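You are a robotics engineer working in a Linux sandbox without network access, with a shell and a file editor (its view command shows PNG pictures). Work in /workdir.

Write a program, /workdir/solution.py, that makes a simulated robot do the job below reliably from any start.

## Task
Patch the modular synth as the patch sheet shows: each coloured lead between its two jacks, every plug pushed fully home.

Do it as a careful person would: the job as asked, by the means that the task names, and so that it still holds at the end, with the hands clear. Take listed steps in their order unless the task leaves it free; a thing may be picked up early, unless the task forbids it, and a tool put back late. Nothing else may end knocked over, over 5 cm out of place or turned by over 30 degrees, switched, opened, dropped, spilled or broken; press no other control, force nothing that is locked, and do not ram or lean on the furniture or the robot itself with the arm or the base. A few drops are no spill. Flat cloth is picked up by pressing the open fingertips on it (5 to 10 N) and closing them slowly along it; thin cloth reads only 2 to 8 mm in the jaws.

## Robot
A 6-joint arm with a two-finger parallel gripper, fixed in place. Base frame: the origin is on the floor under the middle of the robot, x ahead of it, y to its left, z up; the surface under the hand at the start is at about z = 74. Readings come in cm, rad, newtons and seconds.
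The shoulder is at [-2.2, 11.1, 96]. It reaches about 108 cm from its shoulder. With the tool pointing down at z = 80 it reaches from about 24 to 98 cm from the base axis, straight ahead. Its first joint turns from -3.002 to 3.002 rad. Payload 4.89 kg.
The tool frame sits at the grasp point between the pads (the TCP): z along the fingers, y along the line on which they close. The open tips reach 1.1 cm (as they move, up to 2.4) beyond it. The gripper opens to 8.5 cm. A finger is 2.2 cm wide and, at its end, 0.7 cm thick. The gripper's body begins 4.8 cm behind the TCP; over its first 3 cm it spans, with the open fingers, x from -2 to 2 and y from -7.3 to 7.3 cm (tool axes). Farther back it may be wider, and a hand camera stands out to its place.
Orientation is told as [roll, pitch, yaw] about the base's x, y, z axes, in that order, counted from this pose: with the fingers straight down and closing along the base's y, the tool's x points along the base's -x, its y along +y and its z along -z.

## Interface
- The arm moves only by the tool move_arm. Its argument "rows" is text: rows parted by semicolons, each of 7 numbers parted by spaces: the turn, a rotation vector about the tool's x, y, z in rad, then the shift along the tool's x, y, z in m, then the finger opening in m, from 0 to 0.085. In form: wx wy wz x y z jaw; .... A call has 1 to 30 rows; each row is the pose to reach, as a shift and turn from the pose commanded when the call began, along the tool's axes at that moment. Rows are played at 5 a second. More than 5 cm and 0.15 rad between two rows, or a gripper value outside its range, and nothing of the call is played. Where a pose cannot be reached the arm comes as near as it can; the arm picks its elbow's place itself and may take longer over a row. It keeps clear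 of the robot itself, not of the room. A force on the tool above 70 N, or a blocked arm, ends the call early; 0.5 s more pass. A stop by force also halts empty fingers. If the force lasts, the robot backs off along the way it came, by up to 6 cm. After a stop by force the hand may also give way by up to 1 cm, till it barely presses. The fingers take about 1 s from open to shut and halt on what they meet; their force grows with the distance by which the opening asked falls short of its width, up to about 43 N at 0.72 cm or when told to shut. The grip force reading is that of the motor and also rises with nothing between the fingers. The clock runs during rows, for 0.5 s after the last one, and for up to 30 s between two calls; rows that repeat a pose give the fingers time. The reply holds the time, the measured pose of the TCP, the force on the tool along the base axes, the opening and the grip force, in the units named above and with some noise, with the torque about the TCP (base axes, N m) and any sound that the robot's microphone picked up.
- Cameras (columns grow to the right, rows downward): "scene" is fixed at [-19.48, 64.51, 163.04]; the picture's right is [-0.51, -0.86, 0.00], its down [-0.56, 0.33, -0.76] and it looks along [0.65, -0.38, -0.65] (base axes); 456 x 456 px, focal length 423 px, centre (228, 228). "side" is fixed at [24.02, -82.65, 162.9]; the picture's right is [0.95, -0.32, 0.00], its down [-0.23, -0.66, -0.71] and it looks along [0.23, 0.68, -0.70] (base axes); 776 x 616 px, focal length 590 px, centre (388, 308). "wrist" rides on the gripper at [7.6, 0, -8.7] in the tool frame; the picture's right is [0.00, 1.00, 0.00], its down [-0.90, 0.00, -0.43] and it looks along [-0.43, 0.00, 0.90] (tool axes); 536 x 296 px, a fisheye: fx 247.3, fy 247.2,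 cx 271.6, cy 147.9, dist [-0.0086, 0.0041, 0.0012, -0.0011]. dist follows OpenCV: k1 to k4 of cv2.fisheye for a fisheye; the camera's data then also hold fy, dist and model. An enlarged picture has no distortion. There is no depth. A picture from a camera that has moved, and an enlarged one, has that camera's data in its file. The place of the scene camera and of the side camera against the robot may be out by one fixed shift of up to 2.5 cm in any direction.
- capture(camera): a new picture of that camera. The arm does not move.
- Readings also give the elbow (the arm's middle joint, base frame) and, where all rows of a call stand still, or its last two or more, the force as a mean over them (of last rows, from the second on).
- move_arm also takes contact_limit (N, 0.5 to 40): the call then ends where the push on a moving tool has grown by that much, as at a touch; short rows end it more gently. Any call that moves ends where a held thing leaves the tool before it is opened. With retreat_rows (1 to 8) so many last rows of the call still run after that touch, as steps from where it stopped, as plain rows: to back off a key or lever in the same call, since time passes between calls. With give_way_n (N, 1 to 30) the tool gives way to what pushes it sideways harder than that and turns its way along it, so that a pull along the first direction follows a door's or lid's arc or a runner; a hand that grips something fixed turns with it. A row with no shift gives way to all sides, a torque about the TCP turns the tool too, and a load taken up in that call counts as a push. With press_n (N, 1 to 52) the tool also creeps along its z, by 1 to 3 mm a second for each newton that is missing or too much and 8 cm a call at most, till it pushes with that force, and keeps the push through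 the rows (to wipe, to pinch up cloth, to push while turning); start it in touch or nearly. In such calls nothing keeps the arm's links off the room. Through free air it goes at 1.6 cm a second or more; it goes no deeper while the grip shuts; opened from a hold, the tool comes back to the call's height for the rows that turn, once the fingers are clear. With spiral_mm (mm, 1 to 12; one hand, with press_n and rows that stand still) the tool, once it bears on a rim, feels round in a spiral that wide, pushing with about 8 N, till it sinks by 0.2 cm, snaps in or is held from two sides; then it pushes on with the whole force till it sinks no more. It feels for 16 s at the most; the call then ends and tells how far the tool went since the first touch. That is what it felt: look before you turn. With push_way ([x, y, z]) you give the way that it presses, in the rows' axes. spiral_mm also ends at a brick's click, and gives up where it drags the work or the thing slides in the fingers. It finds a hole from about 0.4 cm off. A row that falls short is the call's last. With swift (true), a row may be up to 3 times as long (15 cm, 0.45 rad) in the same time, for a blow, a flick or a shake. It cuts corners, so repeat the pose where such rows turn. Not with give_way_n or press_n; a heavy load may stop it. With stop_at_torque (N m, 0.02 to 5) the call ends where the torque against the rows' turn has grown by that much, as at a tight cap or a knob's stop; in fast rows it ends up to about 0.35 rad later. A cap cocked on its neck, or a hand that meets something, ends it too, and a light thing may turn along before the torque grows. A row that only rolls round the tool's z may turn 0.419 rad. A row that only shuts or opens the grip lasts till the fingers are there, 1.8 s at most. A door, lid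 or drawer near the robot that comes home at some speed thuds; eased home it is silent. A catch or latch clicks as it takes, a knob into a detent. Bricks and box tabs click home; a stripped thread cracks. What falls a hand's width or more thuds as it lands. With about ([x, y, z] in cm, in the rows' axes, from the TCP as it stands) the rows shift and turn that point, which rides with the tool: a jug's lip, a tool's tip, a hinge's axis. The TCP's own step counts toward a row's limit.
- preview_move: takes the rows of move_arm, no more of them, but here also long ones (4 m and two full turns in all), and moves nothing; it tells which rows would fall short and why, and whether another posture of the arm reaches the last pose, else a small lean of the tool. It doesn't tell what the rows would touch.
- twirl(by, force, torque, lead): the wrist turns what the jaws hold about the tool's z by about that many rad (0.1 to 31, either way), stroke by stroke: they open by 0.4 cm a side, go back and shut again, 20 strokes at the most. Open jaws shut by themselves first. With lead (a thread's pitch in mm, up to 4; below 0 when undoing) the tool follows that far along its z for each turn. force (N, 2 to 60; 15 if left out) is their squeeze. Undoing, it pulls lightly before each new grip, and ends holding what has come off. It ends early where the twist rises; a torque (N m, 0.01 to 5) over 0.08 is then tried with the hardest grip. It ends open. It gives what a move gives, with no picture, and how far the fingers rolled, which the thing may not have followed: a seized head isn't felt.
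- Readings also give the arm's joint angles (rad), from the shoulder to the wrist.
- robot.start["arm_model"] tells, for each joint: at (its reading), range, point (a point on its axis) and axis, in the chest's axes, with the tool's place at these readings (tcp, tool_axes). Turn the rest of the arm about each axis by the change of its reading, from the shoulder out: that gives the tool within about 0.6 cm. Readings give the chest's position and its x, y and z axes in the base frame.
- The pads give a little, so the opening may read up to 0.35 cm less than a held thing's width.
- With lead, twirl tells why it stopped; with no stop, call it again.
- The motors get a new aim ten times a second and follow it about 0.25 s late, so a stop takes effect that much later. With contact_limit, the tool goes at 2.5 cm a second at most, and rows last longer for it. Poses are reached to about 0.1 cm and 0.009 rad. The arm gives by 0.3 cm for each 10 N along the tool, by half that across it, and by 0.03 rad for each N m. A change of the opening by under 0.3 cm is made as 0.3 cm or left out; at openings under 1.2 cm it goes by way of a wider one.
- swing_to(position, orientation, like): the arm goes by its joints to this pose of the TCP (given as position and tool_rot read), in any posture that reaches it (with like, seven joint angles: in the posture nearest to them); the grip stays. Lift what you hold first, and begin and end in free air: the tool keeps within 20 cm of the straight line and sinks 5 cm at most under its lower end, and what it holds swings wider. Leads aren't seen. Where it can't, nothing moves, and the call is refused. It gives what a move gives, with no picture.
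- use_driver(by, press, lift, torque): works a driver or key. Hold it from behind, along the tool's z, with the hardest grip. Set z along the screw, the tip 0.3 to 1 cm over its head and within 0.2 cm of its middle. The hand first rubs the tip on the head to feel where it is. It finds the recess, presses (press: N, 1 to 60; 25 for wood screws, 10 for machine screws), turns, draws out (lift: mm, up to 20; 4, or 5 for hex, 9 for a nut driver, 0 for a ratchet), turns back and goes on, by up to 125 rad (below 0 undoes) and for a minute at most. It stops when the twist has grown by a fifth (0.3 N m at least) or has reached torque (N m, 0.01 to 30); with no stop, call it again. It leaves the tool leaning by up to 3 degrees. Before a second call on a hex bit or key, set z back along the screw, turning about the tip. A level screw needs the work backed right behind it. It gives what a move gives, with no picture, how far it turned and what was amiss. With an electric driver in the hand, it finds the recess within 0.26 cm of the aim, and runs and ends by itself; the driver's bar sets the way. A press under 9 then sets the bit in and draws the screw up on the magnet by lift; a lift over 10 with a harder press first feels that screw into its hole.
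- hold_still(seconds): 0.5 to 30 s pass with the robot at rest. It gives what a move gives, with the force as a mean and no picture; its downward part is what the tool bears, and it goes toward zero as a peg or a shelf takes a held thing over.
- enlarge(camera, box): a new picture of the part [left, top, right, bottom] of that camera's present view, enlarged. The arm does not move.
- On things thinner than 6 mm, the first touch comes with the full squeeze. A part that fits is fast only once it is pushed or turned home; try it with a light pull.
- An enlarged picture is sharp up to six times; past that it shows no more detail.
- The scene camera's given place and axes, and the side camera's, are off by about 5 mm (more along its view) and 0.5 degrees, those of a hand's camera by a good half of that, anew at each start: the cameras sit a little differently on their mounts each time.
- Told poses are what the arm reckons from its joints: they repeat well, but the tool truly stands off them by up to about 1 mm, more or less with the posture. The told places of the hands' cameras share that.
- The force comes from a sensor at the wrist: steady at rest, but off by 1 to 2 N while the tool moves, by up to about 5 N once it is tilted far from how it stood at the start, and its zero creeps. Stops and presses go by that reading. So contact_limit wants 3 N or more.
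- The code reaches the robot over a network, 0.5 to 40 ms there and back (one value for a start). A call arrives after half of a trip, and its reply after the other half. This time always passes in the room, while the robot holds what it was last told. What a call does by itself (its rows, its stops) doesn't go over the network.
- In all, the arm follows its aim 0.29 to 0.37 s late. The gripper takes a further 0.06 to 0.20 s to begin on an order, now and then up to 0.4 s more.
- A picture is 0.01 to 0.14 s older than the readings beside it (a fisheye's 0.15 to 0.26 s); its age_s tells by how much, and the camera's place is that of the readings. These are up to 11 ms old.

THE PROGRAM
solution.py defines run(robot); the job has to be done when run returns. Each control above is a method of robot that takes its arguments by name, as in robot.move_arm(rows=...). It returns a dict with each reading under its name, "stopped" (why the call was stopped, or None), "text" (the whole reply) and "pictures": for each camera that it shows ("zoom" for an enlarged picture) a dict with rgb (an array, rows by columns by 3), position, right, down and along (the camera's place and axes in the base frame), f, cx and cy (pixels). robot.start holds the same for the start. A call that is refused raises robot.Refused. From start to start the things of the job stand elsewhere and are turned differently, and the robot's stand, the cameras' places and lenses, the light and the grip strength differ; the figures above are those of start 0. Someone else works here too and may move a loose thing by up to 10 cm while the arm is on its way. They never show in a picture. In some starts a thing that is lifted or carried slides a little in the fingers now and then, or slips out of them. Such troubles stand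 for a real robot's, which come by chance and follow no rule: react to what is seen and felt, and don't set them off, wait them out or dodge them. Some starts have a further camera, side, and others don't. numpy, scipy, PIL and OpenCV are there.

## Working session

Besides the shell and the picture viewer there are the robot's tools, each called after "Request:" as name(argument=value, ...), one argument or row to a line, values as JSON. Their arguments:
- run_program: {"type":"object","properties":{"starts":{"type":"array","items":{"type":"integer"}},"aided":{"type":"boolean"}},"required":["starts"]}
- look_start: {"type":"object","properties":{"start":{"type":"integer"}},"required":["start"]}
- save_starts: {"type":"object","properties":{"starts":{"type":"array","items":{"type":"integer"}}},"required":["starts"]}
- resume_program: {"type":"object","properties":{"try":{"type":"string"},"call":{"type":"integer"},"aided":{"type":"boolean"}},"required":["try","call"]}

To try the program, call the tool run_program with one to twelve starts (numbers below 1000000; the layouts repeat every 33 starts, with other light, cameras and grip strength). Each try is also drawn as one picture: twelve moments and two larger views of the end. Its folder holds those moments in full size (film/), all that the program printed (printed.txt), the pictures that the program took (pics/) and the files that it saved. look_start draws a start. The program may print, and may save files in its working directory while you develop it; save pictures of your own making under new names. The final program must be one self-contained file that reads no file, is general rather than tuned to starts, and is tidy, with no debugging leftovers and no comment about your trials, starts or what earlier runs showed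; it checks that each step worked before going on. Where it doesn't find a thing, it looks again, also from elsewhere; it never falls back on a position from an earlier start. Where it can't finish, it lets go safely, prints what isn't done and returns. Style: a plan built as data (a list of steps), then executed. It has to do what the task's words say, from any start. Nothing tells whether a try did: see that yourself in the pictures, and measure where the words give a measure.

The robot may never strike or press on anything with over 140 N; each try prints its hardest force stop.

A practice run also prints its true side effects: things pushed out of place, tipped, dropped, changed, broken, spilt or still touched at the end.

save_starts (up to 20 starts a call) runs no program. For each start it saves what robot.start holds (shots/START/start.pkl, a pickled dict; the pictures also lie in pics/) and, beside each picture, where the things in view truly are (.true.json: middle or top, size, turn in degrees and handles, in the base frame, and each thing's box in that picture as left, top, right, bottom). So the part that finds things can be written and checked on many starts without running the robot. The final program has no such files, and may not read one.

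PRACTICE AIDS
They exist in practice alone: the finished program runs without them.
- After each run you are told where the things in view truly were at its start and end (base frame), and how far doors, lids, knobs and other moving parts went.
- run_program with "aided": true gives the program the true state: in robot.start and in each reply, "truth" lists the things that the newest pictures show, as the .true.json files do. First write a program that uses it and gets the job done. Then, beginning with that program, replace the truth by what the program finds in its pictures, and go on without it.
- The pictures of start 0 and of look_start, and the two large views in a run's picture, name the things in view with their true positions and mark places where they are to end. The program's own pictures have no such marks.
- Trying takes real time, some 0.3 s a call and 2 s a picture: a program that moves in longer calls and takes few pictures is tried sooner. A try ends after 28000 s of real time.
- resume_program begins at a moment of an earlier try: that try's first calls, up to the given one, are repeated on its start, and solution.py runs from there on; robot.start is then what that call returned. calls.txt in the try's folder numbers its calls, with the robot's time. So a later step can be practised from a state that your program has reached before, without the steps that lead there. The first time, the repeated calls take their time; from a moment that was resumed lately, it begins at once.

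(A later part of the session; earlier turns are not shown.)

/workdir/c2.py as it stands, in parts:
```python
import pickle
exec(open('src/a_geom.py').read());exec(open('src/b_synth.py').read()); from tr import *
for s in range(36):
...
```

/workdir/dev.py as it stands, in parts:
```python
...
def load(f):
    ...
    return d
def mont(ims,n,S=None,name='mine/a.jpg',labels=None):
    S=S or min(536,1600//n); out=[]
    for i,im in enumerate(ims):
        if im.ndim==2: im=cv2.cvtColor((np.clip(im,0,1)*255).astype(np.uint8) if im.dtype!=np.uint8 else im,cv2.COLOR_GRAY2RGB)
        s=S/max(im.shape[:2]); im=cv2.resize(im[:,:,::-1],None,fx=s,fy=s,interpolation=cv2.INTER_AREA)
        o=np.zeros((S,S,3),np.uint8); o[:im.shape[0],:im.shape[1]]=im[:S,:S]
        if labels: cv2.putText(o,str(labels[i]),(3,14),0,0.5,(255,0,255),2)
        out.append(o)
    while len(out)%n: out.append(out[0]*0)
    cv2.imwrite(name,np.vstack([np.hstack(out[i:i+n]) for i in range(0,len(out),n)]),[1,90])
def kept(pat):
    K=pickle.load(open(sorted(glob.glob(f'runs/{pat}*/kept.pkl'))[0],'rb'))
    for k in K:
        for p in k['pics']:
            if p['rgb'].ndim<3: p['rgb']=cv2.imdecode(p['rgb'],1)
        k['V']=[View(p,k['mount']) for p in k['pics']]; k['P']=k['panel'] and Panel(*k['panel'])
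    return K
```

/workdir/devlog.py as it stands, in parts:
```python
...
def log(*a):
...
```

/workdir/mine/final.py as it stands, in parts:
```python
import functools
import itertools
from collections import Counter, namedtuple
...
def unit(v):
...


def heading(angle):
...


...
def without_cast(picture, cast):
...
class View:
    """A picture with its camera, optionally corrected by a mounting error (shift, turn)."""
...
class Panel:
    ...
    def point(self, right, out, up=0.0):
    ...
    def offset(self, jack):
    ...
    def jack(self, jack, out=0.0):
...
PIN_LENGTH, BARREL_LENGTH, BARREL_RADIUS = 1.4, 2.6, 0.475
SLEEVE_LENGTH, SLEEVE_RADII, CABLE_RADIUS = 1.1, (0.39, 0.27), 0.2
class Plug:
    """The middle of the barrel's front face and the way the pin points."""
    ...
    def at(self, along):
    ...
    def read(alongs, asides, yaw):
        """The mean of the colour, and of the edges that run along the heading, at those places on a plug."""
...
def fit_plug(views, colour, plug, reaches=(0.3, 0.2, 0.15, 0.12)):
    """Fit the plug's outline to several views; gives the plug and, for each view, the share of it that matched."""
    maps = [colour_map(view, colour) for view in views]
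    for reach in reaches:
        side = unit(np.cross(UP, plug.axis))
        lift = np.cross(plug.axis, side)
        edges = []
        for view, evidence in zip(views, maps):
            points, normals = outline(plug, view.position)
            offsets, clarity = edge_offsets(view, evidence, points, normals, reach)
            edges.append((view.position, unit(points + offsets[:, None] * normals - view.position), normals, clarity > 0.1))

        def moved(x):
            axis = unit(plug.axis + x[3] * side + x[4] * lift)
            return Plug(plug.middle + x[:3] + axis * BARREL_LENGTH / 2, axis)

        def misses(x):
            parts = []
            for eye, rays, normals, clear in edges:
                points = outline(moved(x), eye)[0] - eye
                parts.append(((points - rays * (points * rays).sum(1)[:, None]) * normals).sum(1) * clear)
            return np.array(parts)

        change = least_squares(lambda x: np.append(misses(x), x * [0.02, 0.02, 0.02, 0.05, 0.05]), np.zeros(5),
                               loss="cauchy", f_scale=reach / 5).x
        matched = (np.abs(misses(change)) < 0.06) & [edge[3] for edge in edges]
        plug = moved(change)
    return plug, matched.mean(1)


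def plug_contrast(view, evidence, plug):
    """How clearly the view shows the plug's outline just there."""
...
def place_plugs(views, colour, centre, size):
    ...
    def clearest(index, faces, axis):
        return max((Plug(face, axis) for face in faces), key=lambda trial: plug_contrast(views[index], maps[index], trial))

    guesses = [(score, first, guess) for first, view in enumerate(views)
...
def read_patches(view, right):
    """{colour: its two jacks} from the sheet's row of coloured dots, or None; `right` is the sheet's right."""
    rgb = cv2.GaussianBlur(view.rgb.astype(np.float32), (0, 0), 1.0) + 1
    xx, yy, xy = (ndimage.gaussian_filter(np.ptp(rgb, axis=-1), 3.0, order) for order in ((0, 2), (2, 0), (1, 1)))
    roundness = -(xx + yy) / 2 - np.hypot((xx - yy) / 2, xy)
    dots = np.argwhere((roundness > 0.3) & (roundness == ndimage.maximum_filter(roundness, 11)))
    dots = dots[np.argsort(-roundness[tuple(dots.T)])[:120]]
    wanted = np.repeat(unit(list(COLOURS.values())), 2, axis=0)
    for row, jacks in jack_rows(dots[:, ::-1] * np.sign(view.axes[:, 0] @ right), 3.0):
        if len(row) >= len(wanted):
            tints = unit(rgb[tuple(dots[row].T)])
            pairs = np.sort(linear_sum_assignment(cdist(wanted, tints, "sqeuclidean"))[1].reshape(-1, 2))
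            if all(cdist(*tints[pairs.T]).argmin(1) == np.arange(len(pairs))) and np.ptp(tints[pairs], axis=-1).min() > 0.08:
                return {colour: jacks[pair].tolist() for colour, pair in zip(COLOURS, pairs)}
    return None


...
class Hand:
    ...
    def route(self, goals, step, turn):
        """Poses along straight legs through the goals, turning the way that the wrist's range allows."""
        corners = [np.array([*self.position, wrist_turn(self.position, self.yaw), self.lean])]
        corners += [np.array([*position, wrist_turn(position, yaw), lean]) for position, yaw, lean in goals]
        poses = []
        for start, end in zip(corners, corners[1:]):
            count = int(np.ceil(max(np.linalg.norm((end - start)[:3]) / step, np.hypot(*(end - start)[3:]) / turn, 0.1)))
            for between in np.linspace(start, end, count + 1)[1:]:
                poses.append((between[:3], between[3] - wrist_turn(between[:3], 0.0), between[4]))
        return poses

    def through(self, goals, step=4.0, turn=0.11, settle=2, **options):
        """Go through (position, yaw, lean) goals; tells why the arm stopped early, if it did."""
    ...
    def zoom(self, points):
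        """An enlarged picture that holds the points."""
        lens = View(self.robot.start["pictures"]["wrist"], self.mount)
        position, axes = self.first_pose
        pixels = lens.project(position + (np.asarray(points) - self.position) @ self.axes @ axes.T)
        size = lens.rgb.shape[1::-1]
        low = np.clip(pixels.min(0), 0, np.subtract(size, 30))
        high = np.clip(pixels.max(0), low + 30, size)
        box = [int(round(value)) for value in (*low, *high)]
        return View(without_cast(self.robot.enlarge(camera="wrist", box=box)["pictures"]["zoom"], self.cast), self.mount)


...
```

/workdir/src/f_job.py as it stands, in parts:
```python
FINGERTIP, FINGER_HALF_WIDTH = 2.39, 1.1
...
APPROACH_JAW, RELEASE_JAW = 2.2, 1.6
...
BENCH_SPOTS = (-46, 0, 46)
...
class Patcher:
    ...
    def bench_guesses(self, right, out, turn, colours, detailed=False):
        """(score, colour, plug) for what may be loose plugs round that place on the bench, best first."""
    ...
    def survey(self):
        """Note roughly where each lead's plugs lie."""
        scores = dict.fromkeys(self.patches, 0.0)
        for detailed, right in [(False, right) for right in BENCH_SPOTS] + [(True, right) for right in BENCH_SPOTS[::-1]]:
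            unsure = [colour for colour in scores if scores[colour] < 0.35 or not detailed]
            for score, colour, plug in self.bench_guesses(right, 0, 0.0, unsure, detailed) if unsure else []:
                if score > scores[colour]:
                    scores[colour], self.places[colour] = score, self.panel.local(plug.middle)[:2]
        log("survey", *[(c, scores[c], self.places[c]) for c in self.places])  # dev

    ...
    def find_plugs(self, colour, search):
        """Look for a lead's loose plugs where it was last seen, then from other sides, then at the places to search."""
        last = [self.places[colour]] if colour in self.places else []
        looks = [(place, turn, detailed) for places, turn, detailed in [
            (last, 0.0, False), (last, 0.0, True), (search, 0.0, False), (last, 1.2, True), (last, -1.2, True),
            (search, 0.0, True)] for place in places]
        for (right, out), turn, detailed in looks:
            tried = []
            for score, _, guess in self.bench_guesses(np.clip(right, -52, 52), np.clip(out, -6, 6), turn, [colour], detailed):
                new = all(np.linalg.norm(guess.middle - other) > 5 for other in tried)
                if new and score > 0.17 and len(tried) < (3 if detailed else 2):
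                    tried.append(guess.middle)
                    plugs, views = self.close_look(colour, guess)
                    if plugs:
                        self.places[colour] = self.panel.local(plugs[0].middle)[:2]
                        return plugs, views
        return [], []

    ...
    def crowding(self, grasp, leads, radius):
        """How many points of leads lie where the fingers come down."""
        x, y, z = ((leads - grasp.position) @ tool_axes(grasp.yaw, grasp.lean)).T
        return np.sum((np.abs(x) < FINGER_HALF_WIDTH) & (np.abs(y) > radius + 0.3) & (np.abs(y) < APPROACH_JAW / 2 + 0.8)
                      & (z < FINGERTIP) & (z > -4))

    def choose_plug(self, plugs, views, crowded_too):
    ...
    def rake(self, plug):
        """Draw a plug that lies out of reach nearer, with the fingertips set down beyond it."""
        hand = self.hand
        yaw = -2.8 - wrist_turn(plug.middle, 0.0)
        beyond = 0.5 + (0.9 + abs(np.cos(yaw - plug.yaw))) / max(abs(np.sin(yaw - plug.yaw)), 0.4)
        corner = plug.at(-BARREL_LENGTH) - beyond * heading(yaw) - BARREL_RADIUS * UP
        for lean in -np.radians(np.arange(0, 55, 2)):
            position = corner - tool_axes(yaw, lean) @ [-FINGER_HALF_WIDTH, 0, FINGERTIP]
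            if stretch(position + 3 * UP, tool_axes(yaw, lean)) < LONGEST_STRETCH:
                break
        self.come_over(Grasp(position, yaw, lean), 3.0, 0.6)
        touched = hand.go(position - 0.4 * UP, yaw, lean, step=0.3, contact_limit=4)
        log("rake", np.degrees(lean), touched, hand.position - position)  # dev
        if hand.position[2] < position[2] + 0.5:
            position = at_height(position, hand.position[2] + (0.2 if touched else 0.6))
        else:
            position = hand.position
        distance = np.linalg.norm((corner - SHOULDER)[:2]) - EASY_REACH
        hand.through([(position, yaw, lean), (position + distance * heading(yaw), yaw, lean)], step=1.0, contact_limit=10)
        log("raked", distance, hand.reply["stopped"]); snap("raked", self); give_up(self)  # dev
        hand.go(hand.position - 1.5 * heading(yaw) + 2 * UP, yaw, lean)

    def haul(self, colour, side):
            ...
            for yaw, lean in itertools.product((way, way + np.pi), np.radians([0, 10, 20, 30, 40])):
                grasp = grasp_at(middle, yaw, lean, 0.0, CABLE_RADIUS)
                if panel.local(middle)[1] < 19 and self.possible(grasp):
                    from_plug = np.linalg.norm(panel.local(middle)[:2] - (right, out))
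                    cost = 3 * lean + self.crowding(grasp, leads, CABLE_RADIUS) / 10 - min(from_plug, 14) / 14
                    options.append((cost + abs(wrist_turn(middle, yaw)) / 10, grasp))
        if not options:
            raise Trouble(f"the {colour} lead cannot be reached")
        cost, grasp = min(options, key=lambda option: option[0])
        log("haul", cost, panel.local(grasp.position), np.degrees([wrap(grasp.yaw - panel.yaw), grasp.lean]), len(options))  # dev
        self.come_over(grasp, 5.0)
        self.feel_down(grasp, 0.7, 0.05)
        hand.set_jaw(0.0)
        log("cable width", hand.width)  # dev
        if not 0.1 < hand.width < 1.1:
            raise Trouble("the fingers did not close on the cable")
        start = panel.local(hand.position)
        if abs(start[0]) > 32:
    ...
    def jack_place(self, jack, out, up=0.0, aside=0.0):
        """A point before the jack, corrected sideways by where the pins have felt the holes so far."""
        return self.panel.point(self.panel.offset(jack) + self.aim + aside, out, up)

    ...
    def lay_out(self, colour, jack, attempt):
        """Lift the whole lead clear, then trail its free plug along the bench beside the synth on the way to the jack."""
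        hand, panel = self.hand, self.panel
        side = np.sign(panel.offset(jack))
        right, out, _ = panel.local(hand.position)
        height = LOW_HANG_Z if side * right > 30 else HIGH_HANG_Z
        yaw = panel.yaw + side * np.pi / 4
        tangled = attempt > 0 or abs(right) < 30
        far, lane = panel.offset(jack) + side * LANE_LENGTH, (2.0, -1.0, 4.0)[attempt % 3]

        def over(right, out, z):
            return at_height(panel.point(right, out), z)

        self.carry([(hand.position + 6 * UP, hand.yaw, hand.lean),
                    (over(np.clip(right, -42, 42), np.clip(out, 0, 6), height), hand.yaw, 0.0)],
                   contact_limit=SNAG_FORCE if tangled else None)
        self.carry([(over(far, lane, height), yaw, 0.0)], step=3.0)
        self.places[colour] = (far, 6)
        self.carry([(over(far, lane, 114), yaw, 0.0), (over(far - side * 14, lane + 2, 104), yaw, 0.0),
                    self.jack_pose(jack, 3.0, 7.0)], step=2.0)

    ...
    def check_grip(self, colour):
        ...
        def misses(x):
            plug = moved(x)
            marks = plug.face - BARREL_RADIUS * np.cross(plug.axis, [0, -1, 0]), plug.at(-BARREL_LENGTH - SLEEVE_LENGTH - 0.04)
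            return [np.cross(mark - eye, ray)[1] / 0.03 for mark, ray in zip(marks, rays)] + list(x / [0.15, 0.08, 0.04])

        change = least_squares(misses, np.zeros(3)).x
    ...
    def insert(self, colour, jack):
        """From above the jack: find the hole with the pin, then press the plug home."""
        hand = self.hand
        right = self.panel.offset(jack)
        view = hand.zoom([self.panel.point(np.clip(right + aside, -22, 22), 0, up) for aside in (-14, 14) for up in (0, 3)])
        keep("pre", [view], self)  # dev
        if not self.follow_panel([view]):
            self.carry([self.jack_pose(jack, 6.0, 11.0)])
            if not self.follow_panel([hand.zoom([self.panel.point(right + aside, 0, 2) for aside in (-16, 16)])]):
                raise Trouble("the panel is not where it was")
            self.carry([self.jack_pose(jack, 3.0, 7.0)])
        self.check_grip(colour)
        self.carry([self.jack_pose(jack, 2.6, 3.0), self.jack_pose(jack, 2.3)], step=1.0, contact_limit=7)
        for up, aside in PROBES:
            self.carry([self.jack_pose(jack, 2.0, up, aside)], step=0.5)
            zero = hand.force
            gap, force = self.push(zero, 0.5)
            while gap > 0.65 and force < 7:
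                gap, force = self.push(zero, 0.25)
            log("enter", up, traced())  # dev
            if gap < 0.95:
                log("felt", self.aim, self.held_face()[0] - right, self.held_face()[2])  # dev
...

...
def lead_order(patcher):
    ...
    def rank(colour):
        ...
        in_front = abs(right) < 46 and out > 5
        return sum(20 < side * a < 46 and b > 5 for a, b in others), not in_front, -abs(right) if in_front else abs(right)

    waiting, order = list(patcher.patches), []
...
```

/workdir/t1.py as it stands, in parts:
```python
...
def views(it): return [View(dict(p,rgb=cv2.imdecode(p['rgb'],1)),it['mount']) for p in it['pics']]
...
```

```bash
cd /workdir && python3 - <<'EOF'
def sub(f,a,b):
    s=open(f).read(); assert s.count(a)==1,(f,a,s.count(a)); open(f,'w').write(s.replace(a,b))
c,d,e,f='src/c_plug.py','src/d_sheet.py','src/e_hand.py','src/f_job.py'
sub('src/a_geom.py','import functools\n','''"""Patches a modular synth as its patch sheet shows.

The hand camera finds the synth, reads the sheet and finds the loose plugs. Each plug is then taken by its barrel,
felt into its jack, twisted home and measured against the panel. Lengths are in cm, angles in rad, forces in N.
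"""
import functools
''')
sub(c,'''            edges.append((view.position, unit(points + offsets[:, None] * normals - view.position), normals, clarity > 0.1))
''','''            rays = unit(points + offsets[:, None] * normals - view.position)
            edges.append((view.position, rays, normals, clarity > 0.1))
''')
sub(c,'''        return max((Plug(face, axis) for face in faces), key=lambda trial: plug_contrast(views[index], maps[index], trial))
''','''        trials = [Plug(face, axis) for face in faces]
        return max(trials, key=lambda trial: plug_contrast(views[index], maps[index], trial))
''')
sub(d,'''            if all(cdist(*tints[pairs.T]).argmin(1) == np.arange(len(pairs))) and np.ptp(tints[pairs], axis=-1).min() > 0.08:
''','''            alike = all(cdist(*tints[pairs.T]).argmin(1) == np.arange(len(pairs)))
            if alike and np.ptp(tints[pairs], axis=-1).min() > 0.08:
''')
sub(e,'''            count = int(np.ceil(max(np.linalg.norm((end - start)[:3]) / step, np.hypot(*(end - start)[3:]) / turn, 0.1)))
''','''            change = end - start
            count = int(np.ceil(max(np.linalg.norm(change[:3]) / step, np.hypot(*change[3:]) / turn, 0.1)))
''')
sub(e,'''        return View(without_cast(self.robot.enlarge(camera="wrist", box=box)["pictures"]["zoom"], self.cast), self.mount)
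''','''        picture = self.robot.enlarge(camera="wrist", box=box)["pictures"]["zoom"]
        return View(without_cast(picture, self.cast), self.mount)
''')
sub(f,'''        for detailed, right in [(False, right) for right in BENCH_SPOTS] + [(True, right) for right in BENCH_SPOTS[::-1]]:
''','''        looks = [(False, right) for right in BENCH_SPOTS] + [(True, right) for right in reversed(BENCH_SPOTS)]
        for detailed, right in looks:
''')
sub(f,'''            tried = []
            for score, _, guess in self.bench_guesses(np.clip(right, -52, 52), np.clip(out, -6, 6), turn, [colour], detailed):
''','''            guesses = self.bench_guesses(np.clip(right, -52, 52), np.clip(out, -6, 6), turn, [colour], detailed)
            tried = []
            for score, _, guess in guesses:
''')
sub(f,'''        return np.sum((np.abs(x) < FINGER_HALF_WIDTH) & (np.abs(y) > radius + 0.3) & (np.abs(y) < APPROACH_JAW / 2 + 0.8)
                      & (z < FINGERTIP) & (z > -4))
''','''        beside = (np.abs(y) > radius + 0.3) & (np.abs(y) < APPROACH_JAW / 2 + 0.8)
        return np.sum(beside & (np.abs(x) < FINGER_HALF_WIDTH) & (z < FINGERTIP) & (z > -4))
''')
sub(f,'''        hand.through([(position, yaw, lean), (position + distance * heading(yaw), yaw, lean)], step=1.0, contact_limit=10)
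''','''        hand.through([(position + along * heading(yaw), yaw, lean) for along in (0, distance)],
                     step=1.0, contact_limit=10)
''')
sub(f,'''        return self.panel.point(self.panel.offset(jack) + self.aim + aside, out, up)''','''        return self.panel.point(self.panel.offset(jack) + self.aim + aside, out, up)''')
sub(f,'''"""Lift the whole lead clear, then trail its free plug along the bench beside the synth on the way to the jack."""''','''"""Lift the whole lead clear, then trail its free plug out beside the synth on the way to the jack."""''')
sub(f,'''            marks = plug.face - BARREL_RADIUS * np.cross(plug.axis, [0, -1, 0]), plug.at(-BARREL_LENGTH - SLEEVE_LENGTH - 0.04)
            return [np.cross(mark - eye, ray)[1] / 0.03 for mark, ray in zip(marks, rays)] + list(x / [0.15, 0.08, 0.04])
''','''            marks = [plug.face - BARREL_RADIUS * np.cross(plug.axis, [0, -1, 0]),
                     plug.at(-BARREL_LENGTH - SLEEVE_LENGTH - 0.04)]
            offsets = [np.cross(mark - eye, ray)[1] for mark, ray in zip(marks, rays)]
            return np.append(np.divide(offsets, 0.03), x / [0.15, 0.08, 0.04])
''')
sub(f,'''        view = hand.zoom([self.panel.point(np.clip(right + aside, -22, 22), 0, up) for aside in (-14, 14) for up in (0, 3)])
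''','''        view = hand.zoom([self.panel.point(np.clip(right + aside, -22, 22), 0, up)
                          for aside in (-14, 14) for up in (0, 3)])
''')
sub(f,'''        return sum(20 < side * a < 46 and b > 5 for a, b in others), not in_front, -abs(right) if in_front else abs(right)
''','''        in_its_lane = sum(20 < side * a < 46 and b > 5 for a, b in others)
        return in_its_lane, not in_front, -abs(right) if in_front else abs(right)
''')
sub(f,'''        cost, grasp = min(options, key=lambda option: option[0])
        log("haul", cost,''','''        _, grasp = min(options, key=lambda option: option[0])
        log("haul",''')
EOF
python3 fin.py mine/final.py && sh mk.sh
```

```text
unused def run
undefined set()
1438 lines; long: []
```

Request:
run_program(
  starts=[206,201,300,301,304,306,311,313,314,319,320,328],
)

```text
start 206: the program ran to its end; ended at 1475 s after 682 calls; force stops 0; side effects: none; picture: runs/029_start206/film.png
truly, at the start (base frame, cm): blue synth lead middle [-9.4, 76.4, 74.2]; blue synth plug middle [-3.8, 85.3, 74.5], turned 90.0 degrees; blue synth plug middle [-0.8, 82.4, 74.5], turned 47.0 degrees; yellow synth lead middle [71.1, 18.1, 75.1]; yellow synth plug middle [76.9, 26.8, 75.4], turned 1.0 degrees; yellow synth plug middle [79.9, 23.9, 75.4], turned -32.0 degrees; green synth lead middle [15.2, 73.9, 75.1]; green synth plug middle [21.0, 82.7, 75.4], turned 126.0 degrees; green synth plug middle [24.0, 79.7, 75.4], turned -13.0 degrees; red synth lead middle [35.2, 33.8, 75.1]; red synth plug middle [26.4, 39.6, 75.4], turned -153.0 degrees; red synth plug middle [29.4, 42.6, 75.4], turned -148.0 degrees; orange synth lead middle [84.4, 7.7, 74.2]; orange synth plug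 middle [88.3, 17.4, 74.5], turned 8.0 degrees; orange synth plug middle [91.8, 15.1, 74.5], turned -22.0 degrees; purple synth lead middle [12.9, 56.1, 75.1]
truly, at the end (base frame, cm): blue synth lead middle [23.9, 49.0, 82.6]; blue synth plug middle [33.1, 52.7, 84.7], turned -45.0 degrees; blue synth plug middle [27.4, 58.3, 84.7], turned 133.0 degrees; yellow synth lead middle [33.8, 44.0, 83.7]; yellow synth plug middle [29.3, 56.5, 84.7], turned 133.0 degrees; yellow synth plug middle [46.1, 39.7, 84.7], turned -48.0 degrees; green synth lead middle [31.2, 43.2, 82.9]; green synth plug middle [42.4, 43.4, 84.7], turned -46.0 degrees; green synth plug middle [31.2, 54.6, 84.7], turned -36.0 degrees; red synth lead middle [33.5, 40.7, 80.5]; red synth plug middle [36.8, 49.0, 84.7], turned 126.0 degrees; red synth plug middle [40.5, 45.3, 84.7], turned 135.0 degrees; orange synth lead middle [40.6, 32.4, 82.5]; orange synth plug middle [49.9, 35.9, 84.7], turned 133.0 degrees; orange synth plug middle [44.3, 41.5, 84.7], turned 135.0 degrees; purple synth lead middle [43.7, 29.9, 81.1]
All plugs are home.

start 201: the program ran to its end; ended at 1512 s after 684 calls; force stops 0; side effects: none; picture: runs/029_start201/film.png
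truly, at the start (base frame, cm): blue synth lead middle [43.8, 57.4, 74.2]; blue synth plug middle [50.3, 65.6, 74.5], turned 84.0 degrees; blue synth plug middle [53.0, 62.3, 74.5], turned 40.0 degrees; yellow synth lead middle [58.1, -32.5, 75.1]; yellow synth plug middle [68.3, -30.4, 75.4], turned -36.0 degrees; yellow synth plug middle [68.3, -34.6, 75.4], turned -74.0 degrees; green synth lead middle [58.0, 46.5, 75.1]; green synth plug middle [68.3, 48.6, 75.4], turned 81.0 degrees; green synth plug middle [68.3, 44.4, 75.4], turned -58.0 degrees; red synth lead middle [43.8, 4.0, 75.1]; red synth plug middle [41.7, 14.3, 75.4], turned 161.0 degrees; red synth plug middle [45.9, 14.3, 75.4], turned 166.0 degrees; orange synth lead middle [57.0, -40.4, 74.2]; orange synth plug middle [67.1, -43.8, 74.5], turned -90.0 degrees; orange synth plug middle [64.6, -47.2, 74.5], turned -117.0 degrees; purple synth lead middle [43.8, 35.6, 75.1]
truly, at the end (base frame, cm): blue synth lead middle [46.5, 22.5, 82.7]; blue synth plug middle [55.6, 18.8, 84.7], turned -90.0 degrees; blue synth plug middle [55.6, 26.7, 84.7], turned 82.0 degrees; yellow synth lead middle [49.9, 12.0, 84.0]; yellow synth plug middle [55.6, 24.0, 84.7], turned 84.0 degrees; yellow synth plug middle [55.8, 0.3, 84.7], turned -92.0 degrees; green synth lead middle [48.8, 13.3, 82.1]; green synth plug middle [55.6, 21.4, 84.7], turned 88.0 degrees; green synth plug middle [55.7, 5.6, 84.7], turned 90.0 degrees; red synth lead middle [47.5, 10.1, 80.5]; red synth plug middle [55.7, 13.5, 84.7], turned 85.0 degrees; red synth plug middle [55.7, 8.2, 84.7], turned 91.0 degrees; orange synth lead middle [46.7, -0.8, 82.8]; orange synth plug middle [55.8, -5.0, 84.7], turned -87.0 degrees; orange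 synth plug middle [55.8, 2.9, 84.7], turned 91.0 degrees; purple synth lead middle [47.1, -4.8, 81.2]
All plugs are home.

start 300: the program ran to its end; ended at 1520 s after 688 calls; force stops 0; side effects: none; picture: runs/029_start300/film.png
truly, at the start (base frame, cm): blue synth lead middle [43.8, 57.4, 74.2]; blue synth plug middle [50.3, 65.6, 74.5], turned 84.0 degrees; blue synth plug middle [53.0, 62.3, 74.5], turned 40.0 degrees; yellow synth lead middle [58.1, -32.5, 75.1]; yellow synth plug middle [68.3, -30.4, 75.4], turned -36.0 degrees; yellow synth plug middle [68.3, -34.6, 75.4], turned -74.0 degrees; green synth lead middle [58.0, 46.5, 75.1]; green synth plug middle [68.3, 48.6, 75.4], turned 81.0 degrees; green synth plug middle [68.3, 44.4, 75.4], turned -58.0 degrees; red synth lead middle [43.8, 4.0, 75.1]; red synth plug middle [41.7, 14.3, 75.4], turned 161.0 degrees; red synth plug middle [45.9, 14.3, 75.4], turned 166.0 degrees; orange synth lead middle [57.0, -40.4, 74.2]; orange synth plug middle [67.1, -43.8, 74.5], turned -90.0 degrees; orange synth plug middle [64.6, -47.2, 74.5], turned -117.0 degrees; purple synth lead middle [43.8, 35.6, 75.1]
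truly, at the end (base frame, cm): blue synth lead middle [46.7, 22.7, 82.5]; blue synth plug middle [55.8, 18.9, 84.7], turned -89.0 degrees; blue synth plug middle [55.8, 26.8, 84.7], turned 89.0 degrees; yellow synth lead middle [50.1, 12.1, 83.7]; yellow synth plug middle [55.8, 24.1, 84.7], turned 89.0 degrees; yellow synth plug middle [55.8, 0.4, 84.7], turned -100.0 degrees; green synth lead middle [47.8, 13.4, 82.8]; green synth plug middle [55.8, 5.6, 84.7], turned -91.0 degrees; green synth plug middle [55.8, 21.5, 84.7], turned 91.0 degrees; red synth lead middle [47.6, 10.2, 80.5]; red synth plug middle [55.8, 13.5, 84.7], turned 85.0 degrees; red synth plug middle [55.8, 8.3, 84.7], turned 90.0 degrees; orange synth lead middle [46.9, -0.6, 82.3]; orange synth plug middle [55.8, -5.0, 84.7], turned 88.0 degrees; orange synth plug middle [55.8, 3.0, 84.7], turned 90.0 degrees; purple synth lead middle [47.3, -4.8, 81.0]
All plugs are home.

start 301: the program ran to its end; ended at 1526 s after 692 calls; force stops 0; side effects: none; picture: runs/029_start301/film.png
truly, at the start (base frame, cm): blue synth lead middle [-1.6, 81.9, 74.2]; blue synth plug middle [6.3, 88.7, 74.5], turned 73.0 degrees; blue synth plug middle [8.4, 85.1, 74.5], turned 29.0 degrees; yellow synth lead middle [82.2, 22.0, 75.1]; yellow synth plug middle [87.7, 30.9, 75.4], turned 2.0 degrees; yellow synth plug middle [90.8, 28.0, 75.4], turned -31.0 degrees; green synth lead middle [24.7, 76.3, 75.1]; green synth plug middle [30.3, 85.2, 75.4], turned 128.0 degrees; green synth plug middle [33.4, 82.3, 75.4], turned -12.0 degrees; red synth lead middle [45.8, 36.7, 75.1]; red synth plug middle [36.9, 42.3, 75.4], turned -152.0 degrees; red synth plug middle [39.8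, 45.3, 75.4], turned -146.0 degrees; orange synth lead middle [95.6, -3.0, 74.2]; orange synth plug middle [96.2, 7.4, 74.5], turned 165.0 degrees; orange synth plug middle [100.3, 6.4, 74.5], turned 165.0 degrees; purple synth lead middle [22.9, 58.4, 75.1]
truly, at the end (base frame, cm): blue synth lead middle [34.3, 51.7, 82.2]; blue synth plug middle [43.2, 55.7, 84.7], turned -43.0 degrees; blue synth plug middle [37.5, 61.1, 84.7], turned 5.0 degrees; yellow synth lead middle [43.8, 46.6, 82.9]; yellow synth plug middle [56.7, 43.0, 84.7], turned -42.0 degrees; yellow synth plug middle [39.4, 59.3, 84.7], turned 134.0 degrees; green synth lead middle [41.7, 46.0, 82.6]; green synth plug middle [52.8, 46.6, 84.7], turned -44.0 degrees; green synth plug middle [41.3, 57.5, 84.7], turned -39.0 degrees; red synth lead middle [43.8, 43.7, 80.7]; red synth plug middle [47.1, 52.0, 84.7], turned 134.0 degrees; red synth plug middle [50.9, 48.4, 84.7], turned 137.0 degrees; orange synth lead middle [51.3, 35.6, 82.4]; orange synth plug middle [60.5, 39.3, 84.7], turned 135.0 degrees; orange synth plug middle [54.8, 44.8, 84.7], turned 136.0 degrees; purple synth lead middle [54.4, 33.2, 81.1]
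All plugs are home.

start 304: the program ran to its end; ended at 1550 s after 701 calls; force stops 0; side effects: none; picture: runs/029_start304/film.png
truly, at the start (base frame, cm): blue synth lead middle [6.2, 80.2, 74.2]; blue synth plug middle [13.0, 88.1, 74.5], turned 81.0 degrees; blue synth plug middle [15.6, 84.8, 74.5], turned 38.0 degrees; yellow synth lead middle [78.2, 18.1, 75.1]; yellow synth plug middle [84.0, 26.8, 75.4], turned 1.0 degrees; yellow synth plug middle [86.9, 23.9, 75.4], turned -32.0 degrees; green synth lead middle [22.3, 73.9, 75.1]; green synth plug middle [28.1, 82.7, 75.4], turned 126.0 degrees; green synth plug middle [31.1, 79.7, 75.4], turned -13.0 degrees; red synth lead middle [42.3, 33.8, 75.1]; red synth plug middle [33.5, 39.6, 75.4], turned -153.0 degrees; red synth plug middle [36.5, 42.6, 75.4], turned -148.0 degrees; orange synth lead middle [89.5, 6.1, 74.2]; orange synth plug middle [98.8, 11.0, 74.5], turned -33.0 degrees; orange synth plug middle [100.0, 6.9, 74.5], turned -62.0 degrees; purple synth lead middle [20.0, 56.1, 75.1]
truly, at the end (base frame, cm): blue synth lead middle [31.3, 48.9, 82.3]; blue synth plug middle [40.3, 52.7, 84.7], turned -45.0 degrees; blue synth plug middle [34.6, 58.3, 84.7], turned -29.0 degrees; yellow synth lead middle [41.2, 44.1, 83.7]; yellow synth plug middle [36.5, 56.4, 84.7], turned 135.0 degrees; yellow synth plug middle [53.5, 39.7, 84.7], turned 135.0 degrees; green synth lead middle [38.6, 43.2, 82.7]; green synth plug middle [49.7, 43.4, 84.7], turned -45.0 degrees; green synth plug middle [38.4, 54.6, 84.7], turned -44.0 degrees; red synth lead middle [40.6, 40.8, 80.5]; red synth plug middle [44.1, 49.0, 84.7], turned 129.0 degrees; red synth plug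 middle [47.8, 45.3, 84.7], turned 136.0 degrees; orange synth lead middle [48.1, 32.5, 82.4]; orange synth plug middle [57.3, 36.0, 84.7], turned 133.0 degrees; orange synth plug middle [51.6, 41.6, 84.7], turned 135.0 degrees; purple synth lead middle [51.2, 30.0, 81.0]
All plugs are home.

start 306: the program ran to its end; ended at 1507 s after 692 calls; force stops 0; side effects: none; picture: runs/029_start306/film.png
truly, at the start (base frame, cm): blue synth lead middle [2.9, 67.7, 74.2]; blue synth plug middle [7.0, 77.4, 74.5], turned 99.0 degrees; blue synth plug middle [10.4, 75.0, 74.5], turned 56.0 degrees; yellow synth lead middle [78.2, 11.0, 75.1]; yellow synth plug middle [84.0, 19.8, 75.4], turned 2.0 degrees; yellow synth plug middle [86.9, 16.8, 75.4], turned -32.0 degrees; green synth lead middle [22.2, 66.9, 75.1]; green synth plug middle [28.1, 75.6, 75.4], turned 126.0 degrees; green synth plug middle [31.1, 72.7, 75.4], turned -14.0 degrees; red synth lead middle [42.3, 26.7, 75.1]; red synth plug middle [33.5, 32.6, 75.4], turned -153.0 degrees; red synth plug middle [36.5, 35.5, 75.4], turned -148.0 degrees; orange synth lead middle [75.3, -4.4, 74.2]; orange synth plug middle [84.1, 1.3, 74.5], turned -24.0 degrees; orange synth plug middle [85.6, -2.6, 74.5], turned -55.0 degrees; purple synth lead middle [20.0, 49.1, 75.1]
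truly, at the end (base frame, cm): blue synth lead middle [31.2, 42.1, 82.3]; blue synth plug middle [40.3, 45.7, 84.7], turned -44.0 degrees; blue synth plug middle [34.6, 51.3, 84.7], turned 134.0 degrees; yellow synth lead middle [40.3, 36.3, 83.4]; yellow synth plug middle [53.4, 32.7, 84.7], turned -45.0 degrees; yellow synth plug middle [36.5, 49.4, 84.7], turned 135.0 degrees; green synth lead middle [38.6, 36.3, 82.2]; green synth plug middle [49.6, 36.4, 84.7], turned -44.0 degrees; green synth plug middle [38.4, 47.6, 84.7], turned 81.0 degrees; red synth lead middle [40.5, 33.8, 80.7]; red synth plug middle [44.0, 42.0, 84.7], turned 133.0 degrees; red synth plug middle [47.8, 38.3, 84.7], turned 135.0 degrees; orange synth lead middle [47.9, 25.3, 82.5]; orange synth plug middle [57.2, 28.9, 84.7], turned 134.0 degrees; orange synth plug middle [51.6, 34.5, 84.7], turned 135.0 degrees; purple synth lead middle [51.0, 23.5, 80.5]
All plugs are home.

start 311: the program ran to its end; ended at 1482 s after 687 calls; force stops 0; side effects: none; picture: runs/029_start311/film.png
truly, at the start (base frame, cm): blue synth lead middle [15.3, 77.6, 74.2]; blue synth plug middle [16.8, 88.0, 74.5], turned 114.0 degrees; blue synth plug middle [20.8, 86.6, 74.5], turned 71.0 degrees; yellow synth lead middle [78.6, 11.5, 75.1]; yellow synth plug middle [84.3, 20.3, 75.4], turned 1.0 degrees; yellow synth plug middle [87.3, 17.4, 75.4], turned -31.0 degrees; green synth lead middle [21.9, 66.5, 75.1]; green synth plug middle [27.6, 75.4, 75.4], turned 127.0 degrees; green synth plug middle [30.6, 72.5, 75.4], turned -12.0 degrees; red synth lead middle [42.5, 26.7, 75.1]; red synth plug middle [33.6, 32.4, 75.4], turned -153.0 degrees; red synth plug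 middle [36.5, 35.4, 75.4], turned -147.0 degrees; orange synth lead middle [91.6, -0.1, 74.2]; orange synth plug middle [98.8, 7.5, 74.5], turned -13.0 degrees; orange synth plug middle [101.2, 4.1, 74.5], turned -43.0 degrees; purple synth lead middle [19.9, 48.7, 75.1]
truly, at the end (base frame, cm): blue synth lead middle [31.1, 41.8, 82.3]; blue synth plug middle [40.1, 45.6, 84.7], turned -43.0 degrees; blue synth plug middle [34.4, 51.1, 84.7], turned 134.0 degrees; yellow synth lead middle [40.3, 36.2, 83.4]; yellow synth plug middle [53.4, 32.7, 84.7], turned -44.0 degrees; yellow synth plug middle [36.3, 49.3, 84.7], turned 133.0 degrees; green synth lead middle [38.5, 36.2, 82.3]; green synth plug middle [49.6, 36.4, 84.7], turned -44.0 degrees; green synth plug middle [38.2, 47.4, 84.7], turned -32.0 degrees; red synth lead middle [40.6, 33.6, 80.7]; red synth plug middle [43.9, 41.9, 84.7], turned 131.0 degrees; red synth plug middle [47.7, 38.2, 84.7], turned 136.0 degrees; orange synth lead middle [48.1, 25.3, 82.3]; orange synth plug middle [57.2, 29.0, 84.7], turned 135.0 degrees; orange synth plug middle [51.5, 34.5, 84.7], turned 136.0 degrees; purple synth lead middle [51.0, 23.7, 80.5]
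All plugs are home.

start 313: the program ran to its end; ended at 1509 s after 682 calls; force stops 0; side effects: none; picture: runs/029_start313/film.png
truly, at the start (base frame, cm): blue synth lead middle [10.5, 85.8, 74.2]; blue synth plug middle [14.9, 95.3, 74.5], turned 98.0 degrees; blue synth plug middle [18.3, 92.9, 74.5], turned 54.0 degrees; yellow synth lead middle [88.8, 21.6, 75.1]; yellow synth plug middle [94.6, 30.4, 75.4], turned 1.0 degrees; yellow synth plug middle [97.5, 27.4, 75.4], turned -32.0 degrees; green synth lead middle [32.9, 77.5, 75.1]; green synth plug middle [38.7, 86.2, 75.4], turned 126.0 degrees; green synth plug middle [41.7, 83.3, 75.4], turned -13.0 degrees; red synth lead middle [52.9, 37.4, 75.1]; red synth plug middle [44.1, 43.2, 75.4], turned -153.0 degrees; red synth plug middle [47.1, 46.1, 75.4], turned -148.0 degrees; orange synth lead middle [97.3, 4.6, 74.2]; orange synth plug middle [104.2, 12.4, 74.5], turned -12.0 degrees; orange synth plug middle [106.7, 9.1, 74.5], turned -41.0 degrees; purple synth lead middle [30.6, 59.7, 75.1]
truly, at the end (base frame, cm): blue synth lead middle [41.7, 52.6, 82.5]; blue synth plug middle [50.8, 56.3, 84.7], turned -45.0 degrees; blue synth plug middle [45.2, 61.9, 84.7], turned 134.0 degrees; yellow synth lead middle [51.6, 47.7, 83.8]; yellow synth plug middle [47.1, 60.0, 84.7], turned 134.0 degrees; yellow synth plug middle [63.9, 43.3, 84.7], turned 135.0 degrees; green synth lead middle [49.0, 46.8, 82.8]; green synth plug middle [60.2, 47.0, 84.7], turned -46.0 degrees; green synth plug middle [48.9, 58.2, 84.7], turned -69.0 degrees; red synth lead middle [51.1, 44.3, 80.6]; red synth plug middle [54.6, 52.6, 84.7], turned 126.0 degrees; red synth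 plug middle [58.3, 48.8, 84.7], turned 136.0 degrees; orange synth lead middle [58.5, 35.9, 82.5]; orange synth plug middle [67.7, 39.5, 84.7], turned 136.0 degrees; orange synth plug middle [62.1, 45.1, 84.7], turned 135.0 degrees; purple synth lead middle [61.6, 34.0, 80.5]
All plugs are home.

start 314: the program ran to its end; ended at 1536 s after 691 calls; force stops 0; side effects: none; picture: runs/029_start314/film.png
truly, at the start (base frame, cm): blue synth lead middle [1.3, 79.4, 74.2]; blue synth plug middle [6.6, 88.4, 74.5], turned 91.0 degrees; blue synth plug middle [9.7, 85.6, 74.5], turned 48.0 degrees; yellow synth lead middle [81.7, 21.6, 75.1]; yellow synth plug middle [87.5, 30.4, 75.4], turned 10.0 degrees; yellow synth plug middle [90.5, 27.4, 75.4], turned -29.0 degrees; green synth lead middle [25.8, 77.5, 75.1]; green synth plug middle [31.6, 86.2, 75.4], turned 126.0 degrees; green synth plug middle [34.6, 83.3, 75.4], turned -13.0 degrees; red synth lead middle [45.8, 37.4, 75.1]; red synth plug middle [37.0, 43.2, 75.4], turned -154.0 degrees; red synth plug middle [40.0, 46.1, 75.4], turned -149.0 degrees; orange synth lead middle [79.7, 8.3, 74.2]; orange synth plug middle [89.0, 13.4, 74.5], turned -44.0 degrees; orange synth plug middle [90.0, 9.3, 74.5], turned -66.0 degrees; purple synth lead middle [23.5, 59.7, 75.1]
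truly, at the end (base frame, cm): blue synth lead middle [34.7, 52.7, 82.8]; blue synth plug middle [43.9, 56.4, 84.7], turned -45.0 degrees; blue synth plug middle [38.3, 62.0, 84.7], turned 134.0 degrees; yellow synth lead middle [44.7, 47.7, 83.9]; yellow synth plug middle [40.2, 60.1, 84.7], turned 110.0 degrees; yellow synth plug middle [57.0, 43.4, 84.7], turned 135.0 degrees; green synth lead middle [42.2, 47.0, 82.3]; green synth plug middle [53.3, 47.1, 84.7], turned -44.0 degrees; green synth plug middle [42.0, 58.3, 84.7], turned 23.0 degrees; red synth lead middle [44.2, 44.5, 80.6]; red synth plug middle [47.7, 52.7, 84.7], turned 132.0 degrees; red synth plug middle [51.4, 49.0, 84.7], turned 135.0 degrees; orange synth lead middle [51.4, 36.1, 82.7]; orange synth plug middle [60.8, 39.6, 84.7], turned 132.0 degrees; orange synth plug middle [55.2, 45.2, 84.7], turned 136.0 degrees; purple synth lead middle [54.5, 33.7, 81.2]
All plugs are home.

start 319: the program ran to its end; ended at 1482 s after 696 calls; force stops 0; side effects: none; picture: runs/029_start319/film.png
truly, at the start (base frame, cm): blue synth lead middle [-10.5, 76.7, 74.2]; blue synth plug middle [-2.8, 83.9, 74.5], turned 75.0 degrees; blue synth plug middle [-0.6, 80.3, 74.5], turned 32.0 degrees; yellow synth lead middle [75.0, 14.1, 75.1]; yellow synth plug middle [80.9, 22.8, 75.4], turned 1.0 degrees; yellow synth plug middle [83.8, 19.8, 75.4], turned -33.0 degrees; green synth lead middle [20.0, 70.9, 75.1]; green synth plug middle [26.0, 79.6, 75.4], turned 125.0 degrees; green synth plug middle [28.9, 76.6, 75.4], turned -15.0 degrees; red synth lead middle [39.4, 30.5, 75.1]; red synth plug middle [30.7, 36.4, 75.4], turned -154.0 degrees; red synth plug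 middle [33.7, 39.4, 75.4], turned -149.0 degrees; orange synth lead middle [72.3, -1.1, 74.2]; orange synth plug middle [82.1, 2.8, 74.5], turned -35.0 degrees; orange synth plug middle [82.8, -1.3, 74.5], turned -67.0 degrees; purple synth lead middle [17.4, 53.2, 75.1]
truly, at the end (base frame, cm): blue synth lead middle [28.4, 45.8, 82.6]; blue synth plug middle [37.6, 49.5, 84.7], turned -46.0 degrees; blue synth plug middle [32.1, 55.2, 84.7], turned 132.0 degrees; yellow synth lead middle [38.2, 40.8, 83.8]; yellow synth plug middle [33.9, 53.3, 84.7], turned 133.0 degrees; yellow synth plug middle [50.5, 36.2, 84.7], turned 134.0 degrees; green synth lead middle [35.6, 40.0, 82.8]; green synth plug middle [46.8, 40.0, 84.7], turned -47.0 degrees; green synth plug middle [35.8, 51.4, 84.7], turned -49.0 degrees; red synth lead middle [37.6, 37.5, 80.5]; red synth plug middle [41.3, 45.7, 84.7], turned 129.0 degrees; red synth plug middle [44.9, 41.9, 84.7], turned 134.0 degrees; orange synth lead middle [44.8, 29.0, 82.5]; orange synth plug middle [54.2, 32.4, 84.7], turned 129.0 degrees; orange synth plug middle [48.7, 38.1, 84.7], turned 134.0 degrees; purple synth lead middle [47.8, 26.5, 81.1]
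All plugs are home.

start 320: the program ran to its end; ended at 1514 s after 689 calls; force stops 0; side effects: none; picture: runs/029_start320/film.png
truly, at the start (base frame, cm): blue synth lead middle [-2.4, 71.4, 74.2]; blue synth plug middle [7.5, 75.0, 74.5], turned -76.0 degrees; blue synth plug middle [8.1, 70.8, 74.5], turned -77.0 degrees; yellow synth lead middle [81.7, 7.5, 75.1]; yellow synth plug middle [87.5, 16.2, 75.4], turned 1.0 degrees; yellow synth plug middle [90.5, 13.3, 75.4], turned -32.0 degrees; green synth lead middle [25.8, 63.3, 75.1]; green synth plug middle [31.6, 72.1, 75.4], turned 126.0 degrees; green synth plug middle [34.6, 69.1, 75.4], turned -13.0 degrees; red synth lead middle [45.8, 23.2, 75.1]; red synth plug middle [37.0, 29.0, 75.4], turned -153.0 degrees; red synth plug middle [40.0, 32.0, 75.4], turned -148.0 degrees; orange synth lead middle [93.1, -4.7, 74.2]; orange synth plug middle [101.9, 1.0, 74.5], turned -27.0 degrees; orange synth plug middle [103.5, -2.9, 74.5], turned -57.0 degrees; purple synth lead middle [23.5, 45.5, 75.1]
truly, at the end (base frame, cm): blue synth lead middle [34.6, 38.6, 82.3]; blue synth plug middle [43.7, 42.3, 84.7], turned -45.0 degrees; blue synth plug middle [38.1, 47.9, 84.7], turned 130.0 degrees; yellow synth lead middle [44.0, 33.2, 82.8]; yellow synth plug middle [56.7, 29.1, 84.7], turned -45.0 degrees; yellow synth plug middle [40.0, 46.0, 84.7], turned 102.0 degrees; green synth lead middle [41.9, 32.6, 82.6]; green synth plug middle [53.0, 32.9, 84.7], turned -45.0 degrees; green synth plug middle [41.8, 44.1, 84.7], turned -34.0 degrees; red synth lead middle [43.8, 30.2, 80.8]; red synth plug middle [47.4, 38.5, 84.7], turned 133.0 degrees; red synth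 plug middle [51.1, 34.7, 84.7], turned 135.0 degrees; orange synth lead middle [51.3, 21.7, 82.5]; orange synth plug middle [60.5, 25.3, 84.7], turned -32.0 degrees; orange synth plug middle [54.9, 31.0, 84.6], turned 133.0 degrees; purple synth lead middle [54.1, 20.4, 80.6]
All plugs are home.

start 328: the program ran to its end; ended at 1492 s after 682 calls; force stops 0; side effects: none; picture: runs/029_start328/film.png
truly, at the start (base frame, cm): blue synth lead middle [15.0, 85.3, 74.2]; blue synth plug middle [23.9, 90.8, 74.5], turned 64.0 degrees; blue synth plug middle [25.4, 86.9, 74.5], turned 20.0 degrees; yellow synth lead middle [86.3, 18.5, 75.1]; yellow synth plug middle [95.2, 24.1, 75.4], turned -33.0 degrees; green synth lead middle [31.5, 75.5, 75.1]; green synth plug middle [37.5, 84.1, 75.4], turned 125.0 degrees; green synth plug middle [40.4, 81.1, 75.4], turned -14.0 degrees; red synth lead middle [50.7, 35.0, 75.1]; red synth plug middle [42.0, 41.0, 75.4], turned -154.0 degrees; red synth plug middle [45.1, 43.9, 75.4], turned -149.0 degrees; orange synth lead middle [95.0, 4.3, 74.2]; orange synth plug middle [103.2, 10.8, 74.5], turned -22.0 degrees; orange synth plug middle [105.1, 7.1, 74.5], turned -51.0 degrees; purple synth lead middle [28.9, 57.7, 75.1]; purple synth plug middle [20.2, 63.7, 75.4], turned 100.0 degrees
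truly, at the end (base frame, cm): blue synth lead middle [39.8, 50.3, 82.5]; blue synth plug middle [49.0, 53.9, 84.7], turned -46.0 degrees; blue synth plug middle [43.5, 59.6, 84.7], turned 129.0 degrees; yellow synth lead middle [49.6, 45.2, 83.7]; yellow synth plug middle [45.3, 57.7, 84.7], turned 129.0 degrees; yellow synth plug middle [61.8, 40.6, 84.7], turned 134.0 degrees; green synth lead middle [47.0, 44.4, 82.8]; green synth plug middle [58.2, 44.4, 84.7], turned -47.0 degrees; green synth plug middle [47.2, 55.8, 84.7], turned 135.0 degrees; red synth lead middle [49.1, 41.9, 80.5]; red synth plug middle [52.7, 50.1, 84.7], turned 117.0 degrees; red synth plug middle [56.3, 46.3, 84.7], turned 134.0 degrees; orange synth lead middle [56.3, 33.6, 82.1]; orange synth plug middle [65.5, 36.7, 84.7], turned 132.0 degrees; orange synth plug middle [60.0, 42.4, 84.7], turned 133.0 degrees; purple synth lead middle [59.3, 31.1, 80.8]
All plugs are home.
```

```bash
cd /workdir; for d in runs/029_*; do echo -n "${d:5} "; grep -hE "TROUBLE|FAILED|SHORT|STOP|raked " $d/log.txt | cut -c1-160; python3 - $d <<'EOF'
import sys,re,numpy as np
L=open(sys.argv[1]+'/log.txt').read().split('\n'); F=[];miss=0
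for l in L:
    if l.startswith('enter'):
        p=[[float(x) for x in re.split('[:,]',t)] for t in l.split()[2:]]
        if p[-1][0]<0.95: F.append(np.sum([q[1] for q in p]))
        else: miss+=1
felt=np.array([[float(x) for x in l.split()[1:]] for l in L if l.startswith('felt')])
g=[float(x) for x in re.findall(r' (-?[\d.]+)\]',[l for l in L if l.startswith('FINAL')][0])]
c=lambda n:sum(bool(re.match(r'# \d+ '+n,l)) for l in L)
print('side %.1f±%.1f'%(np.mean(F[2:]),np.std(F[2:])),'miss',miss,'aim',felt[[1,4,8,13],0],'up %.2f±%.2f'%(felt[:,2].mean(),felt[:,2].std()),'gaps',len(g),min(g),max(g),'row',c('row'),'sheet',c('sheet'),'near',c('near'),'wide',c('wide'),'press',sum(l.startswith('press') for l in L))
EOF
done; python3 - <<'EOF'
exec(open('dev.py').read())
import os
ims=[];L=[]
for r in sorted(glob.glob('runs/029_*'))[2:]:
    k=pickle.load(open(r+'/kept.pkl','rb'))[-1]; im=cv2.imdecode(k['pics'][0]['rgb'],1); h,w=im.shape[:2]
    im=cv2.resize(im[int(.22*h):int(.72*h),int(.1*w):int(.9*w)],(790,int(790*.5*h/(.8*w))),interpolation=cv2.INTER_AREA)[::-1,::-1,::-1].copy()
    cv2.putText(im,r[-3:],(3,16),0,0.6,(255,0,255),2); ims.append(im[:280] if im.shape[0]>=280 else np.pad(im,((0,280-im.shape[0]),(0,0),(0,0))))
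cv2.imwrite('mine/a.jpg',np.vstack([np.hstack(ims[i:i+2]) for i in range(0,10,2)]))
EOF
```

```text
029_start201 side 0.7±2.4 miss 0 aim [0.   0.   0.04 0.03] up 0.03±0.03 gaps 14 -0.02 0.02 row 1 sheet 0 near 14 wide 17 press 14
029_start206 side 0.1±2.7 miss 1 aim [-0.06 -0.09 -0.08 -0.08] up 0.02±0.04 gaps 14 -0.0 0.03 row 1 sheet 0 near 14 wide 17 press 14
029_start300 side 0.1±4.0 miss 0 aim [-0.03 -0.06 -0.04 -0.04] up 0.04±0.03 gaps 14 -0.01 0.04 row 1 sheet 0 near 14 wide 17 press 14
029_start301 side 1.3±3.9 miss 0 aim [0.03 0.06 0.12 0.09] up 0.03±0.02 gaps 14 -0.01 0.03 row 1 sheet 0 near 14 wide 17 press 14
029_start304 side 0.2±3.2 miss 0 aim [-0.01 -0.01 -0.02 -0.01] up 0.05±0.03 gaps 14 -0.01 0.03 row 1 sheet 0 near 14 wide 17 press 15
029_start306 side 1.1±2.8 miss 0 aim [-0.03 -0.04 -0.01  0.  ] up 0.01±0.02 gaps 14 -0.02 0.02 row 1 sheet 0 near 14 wide 17 press 14
029_start311 side 0.4±3.2 miss 0 aim [-0.02 -0.01  0.02  0.03] up 0.02±0.04 gaps 14 -0.02 0.02 row 1 sheet 0 near 14 wide 17 press 14
029_start313 side 1.2±4.0 miss 0 aim [-0.04 -0.11 -0.1  -0.07] up 0.02±0.03 gaps 14 -0.03 0.02 row 1 sheet 0 near 14 wide 17 press 14
029_start314 side 0.8±2.2 miss 0 aim [-0.04 -0.12 -0.08 -0.1 ] up 0.02±0.02 gaps 14 -0.01 0.03 row 1 sheet 0 near 14 wide 17 press 14
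029_start319 side 0.4±3.0 miss 0 aim [-0.03 -0.02 -0.01 -0.01] up 0.00±0.03 gaps 14 -0.03 0.01 row 1 sheet 0 near 14 wide 25 press 14
029_start320 side 2.5±3.7 miss 1 aim [-0.01  0.    0.02  0.02] up 0.01±0.04 gaps 14 -0.01 0.04 row 1 sheet 0 near 14 wide 17 press 14
029_start328 side -1.8±3.3 miss 1 aim [-0.04 -0.09 -0.07 -0.09] up 0.03±0.04 gaps 14 -0.02 0.04 row 1 sheet 0 near 14 wide 17 press 14
```

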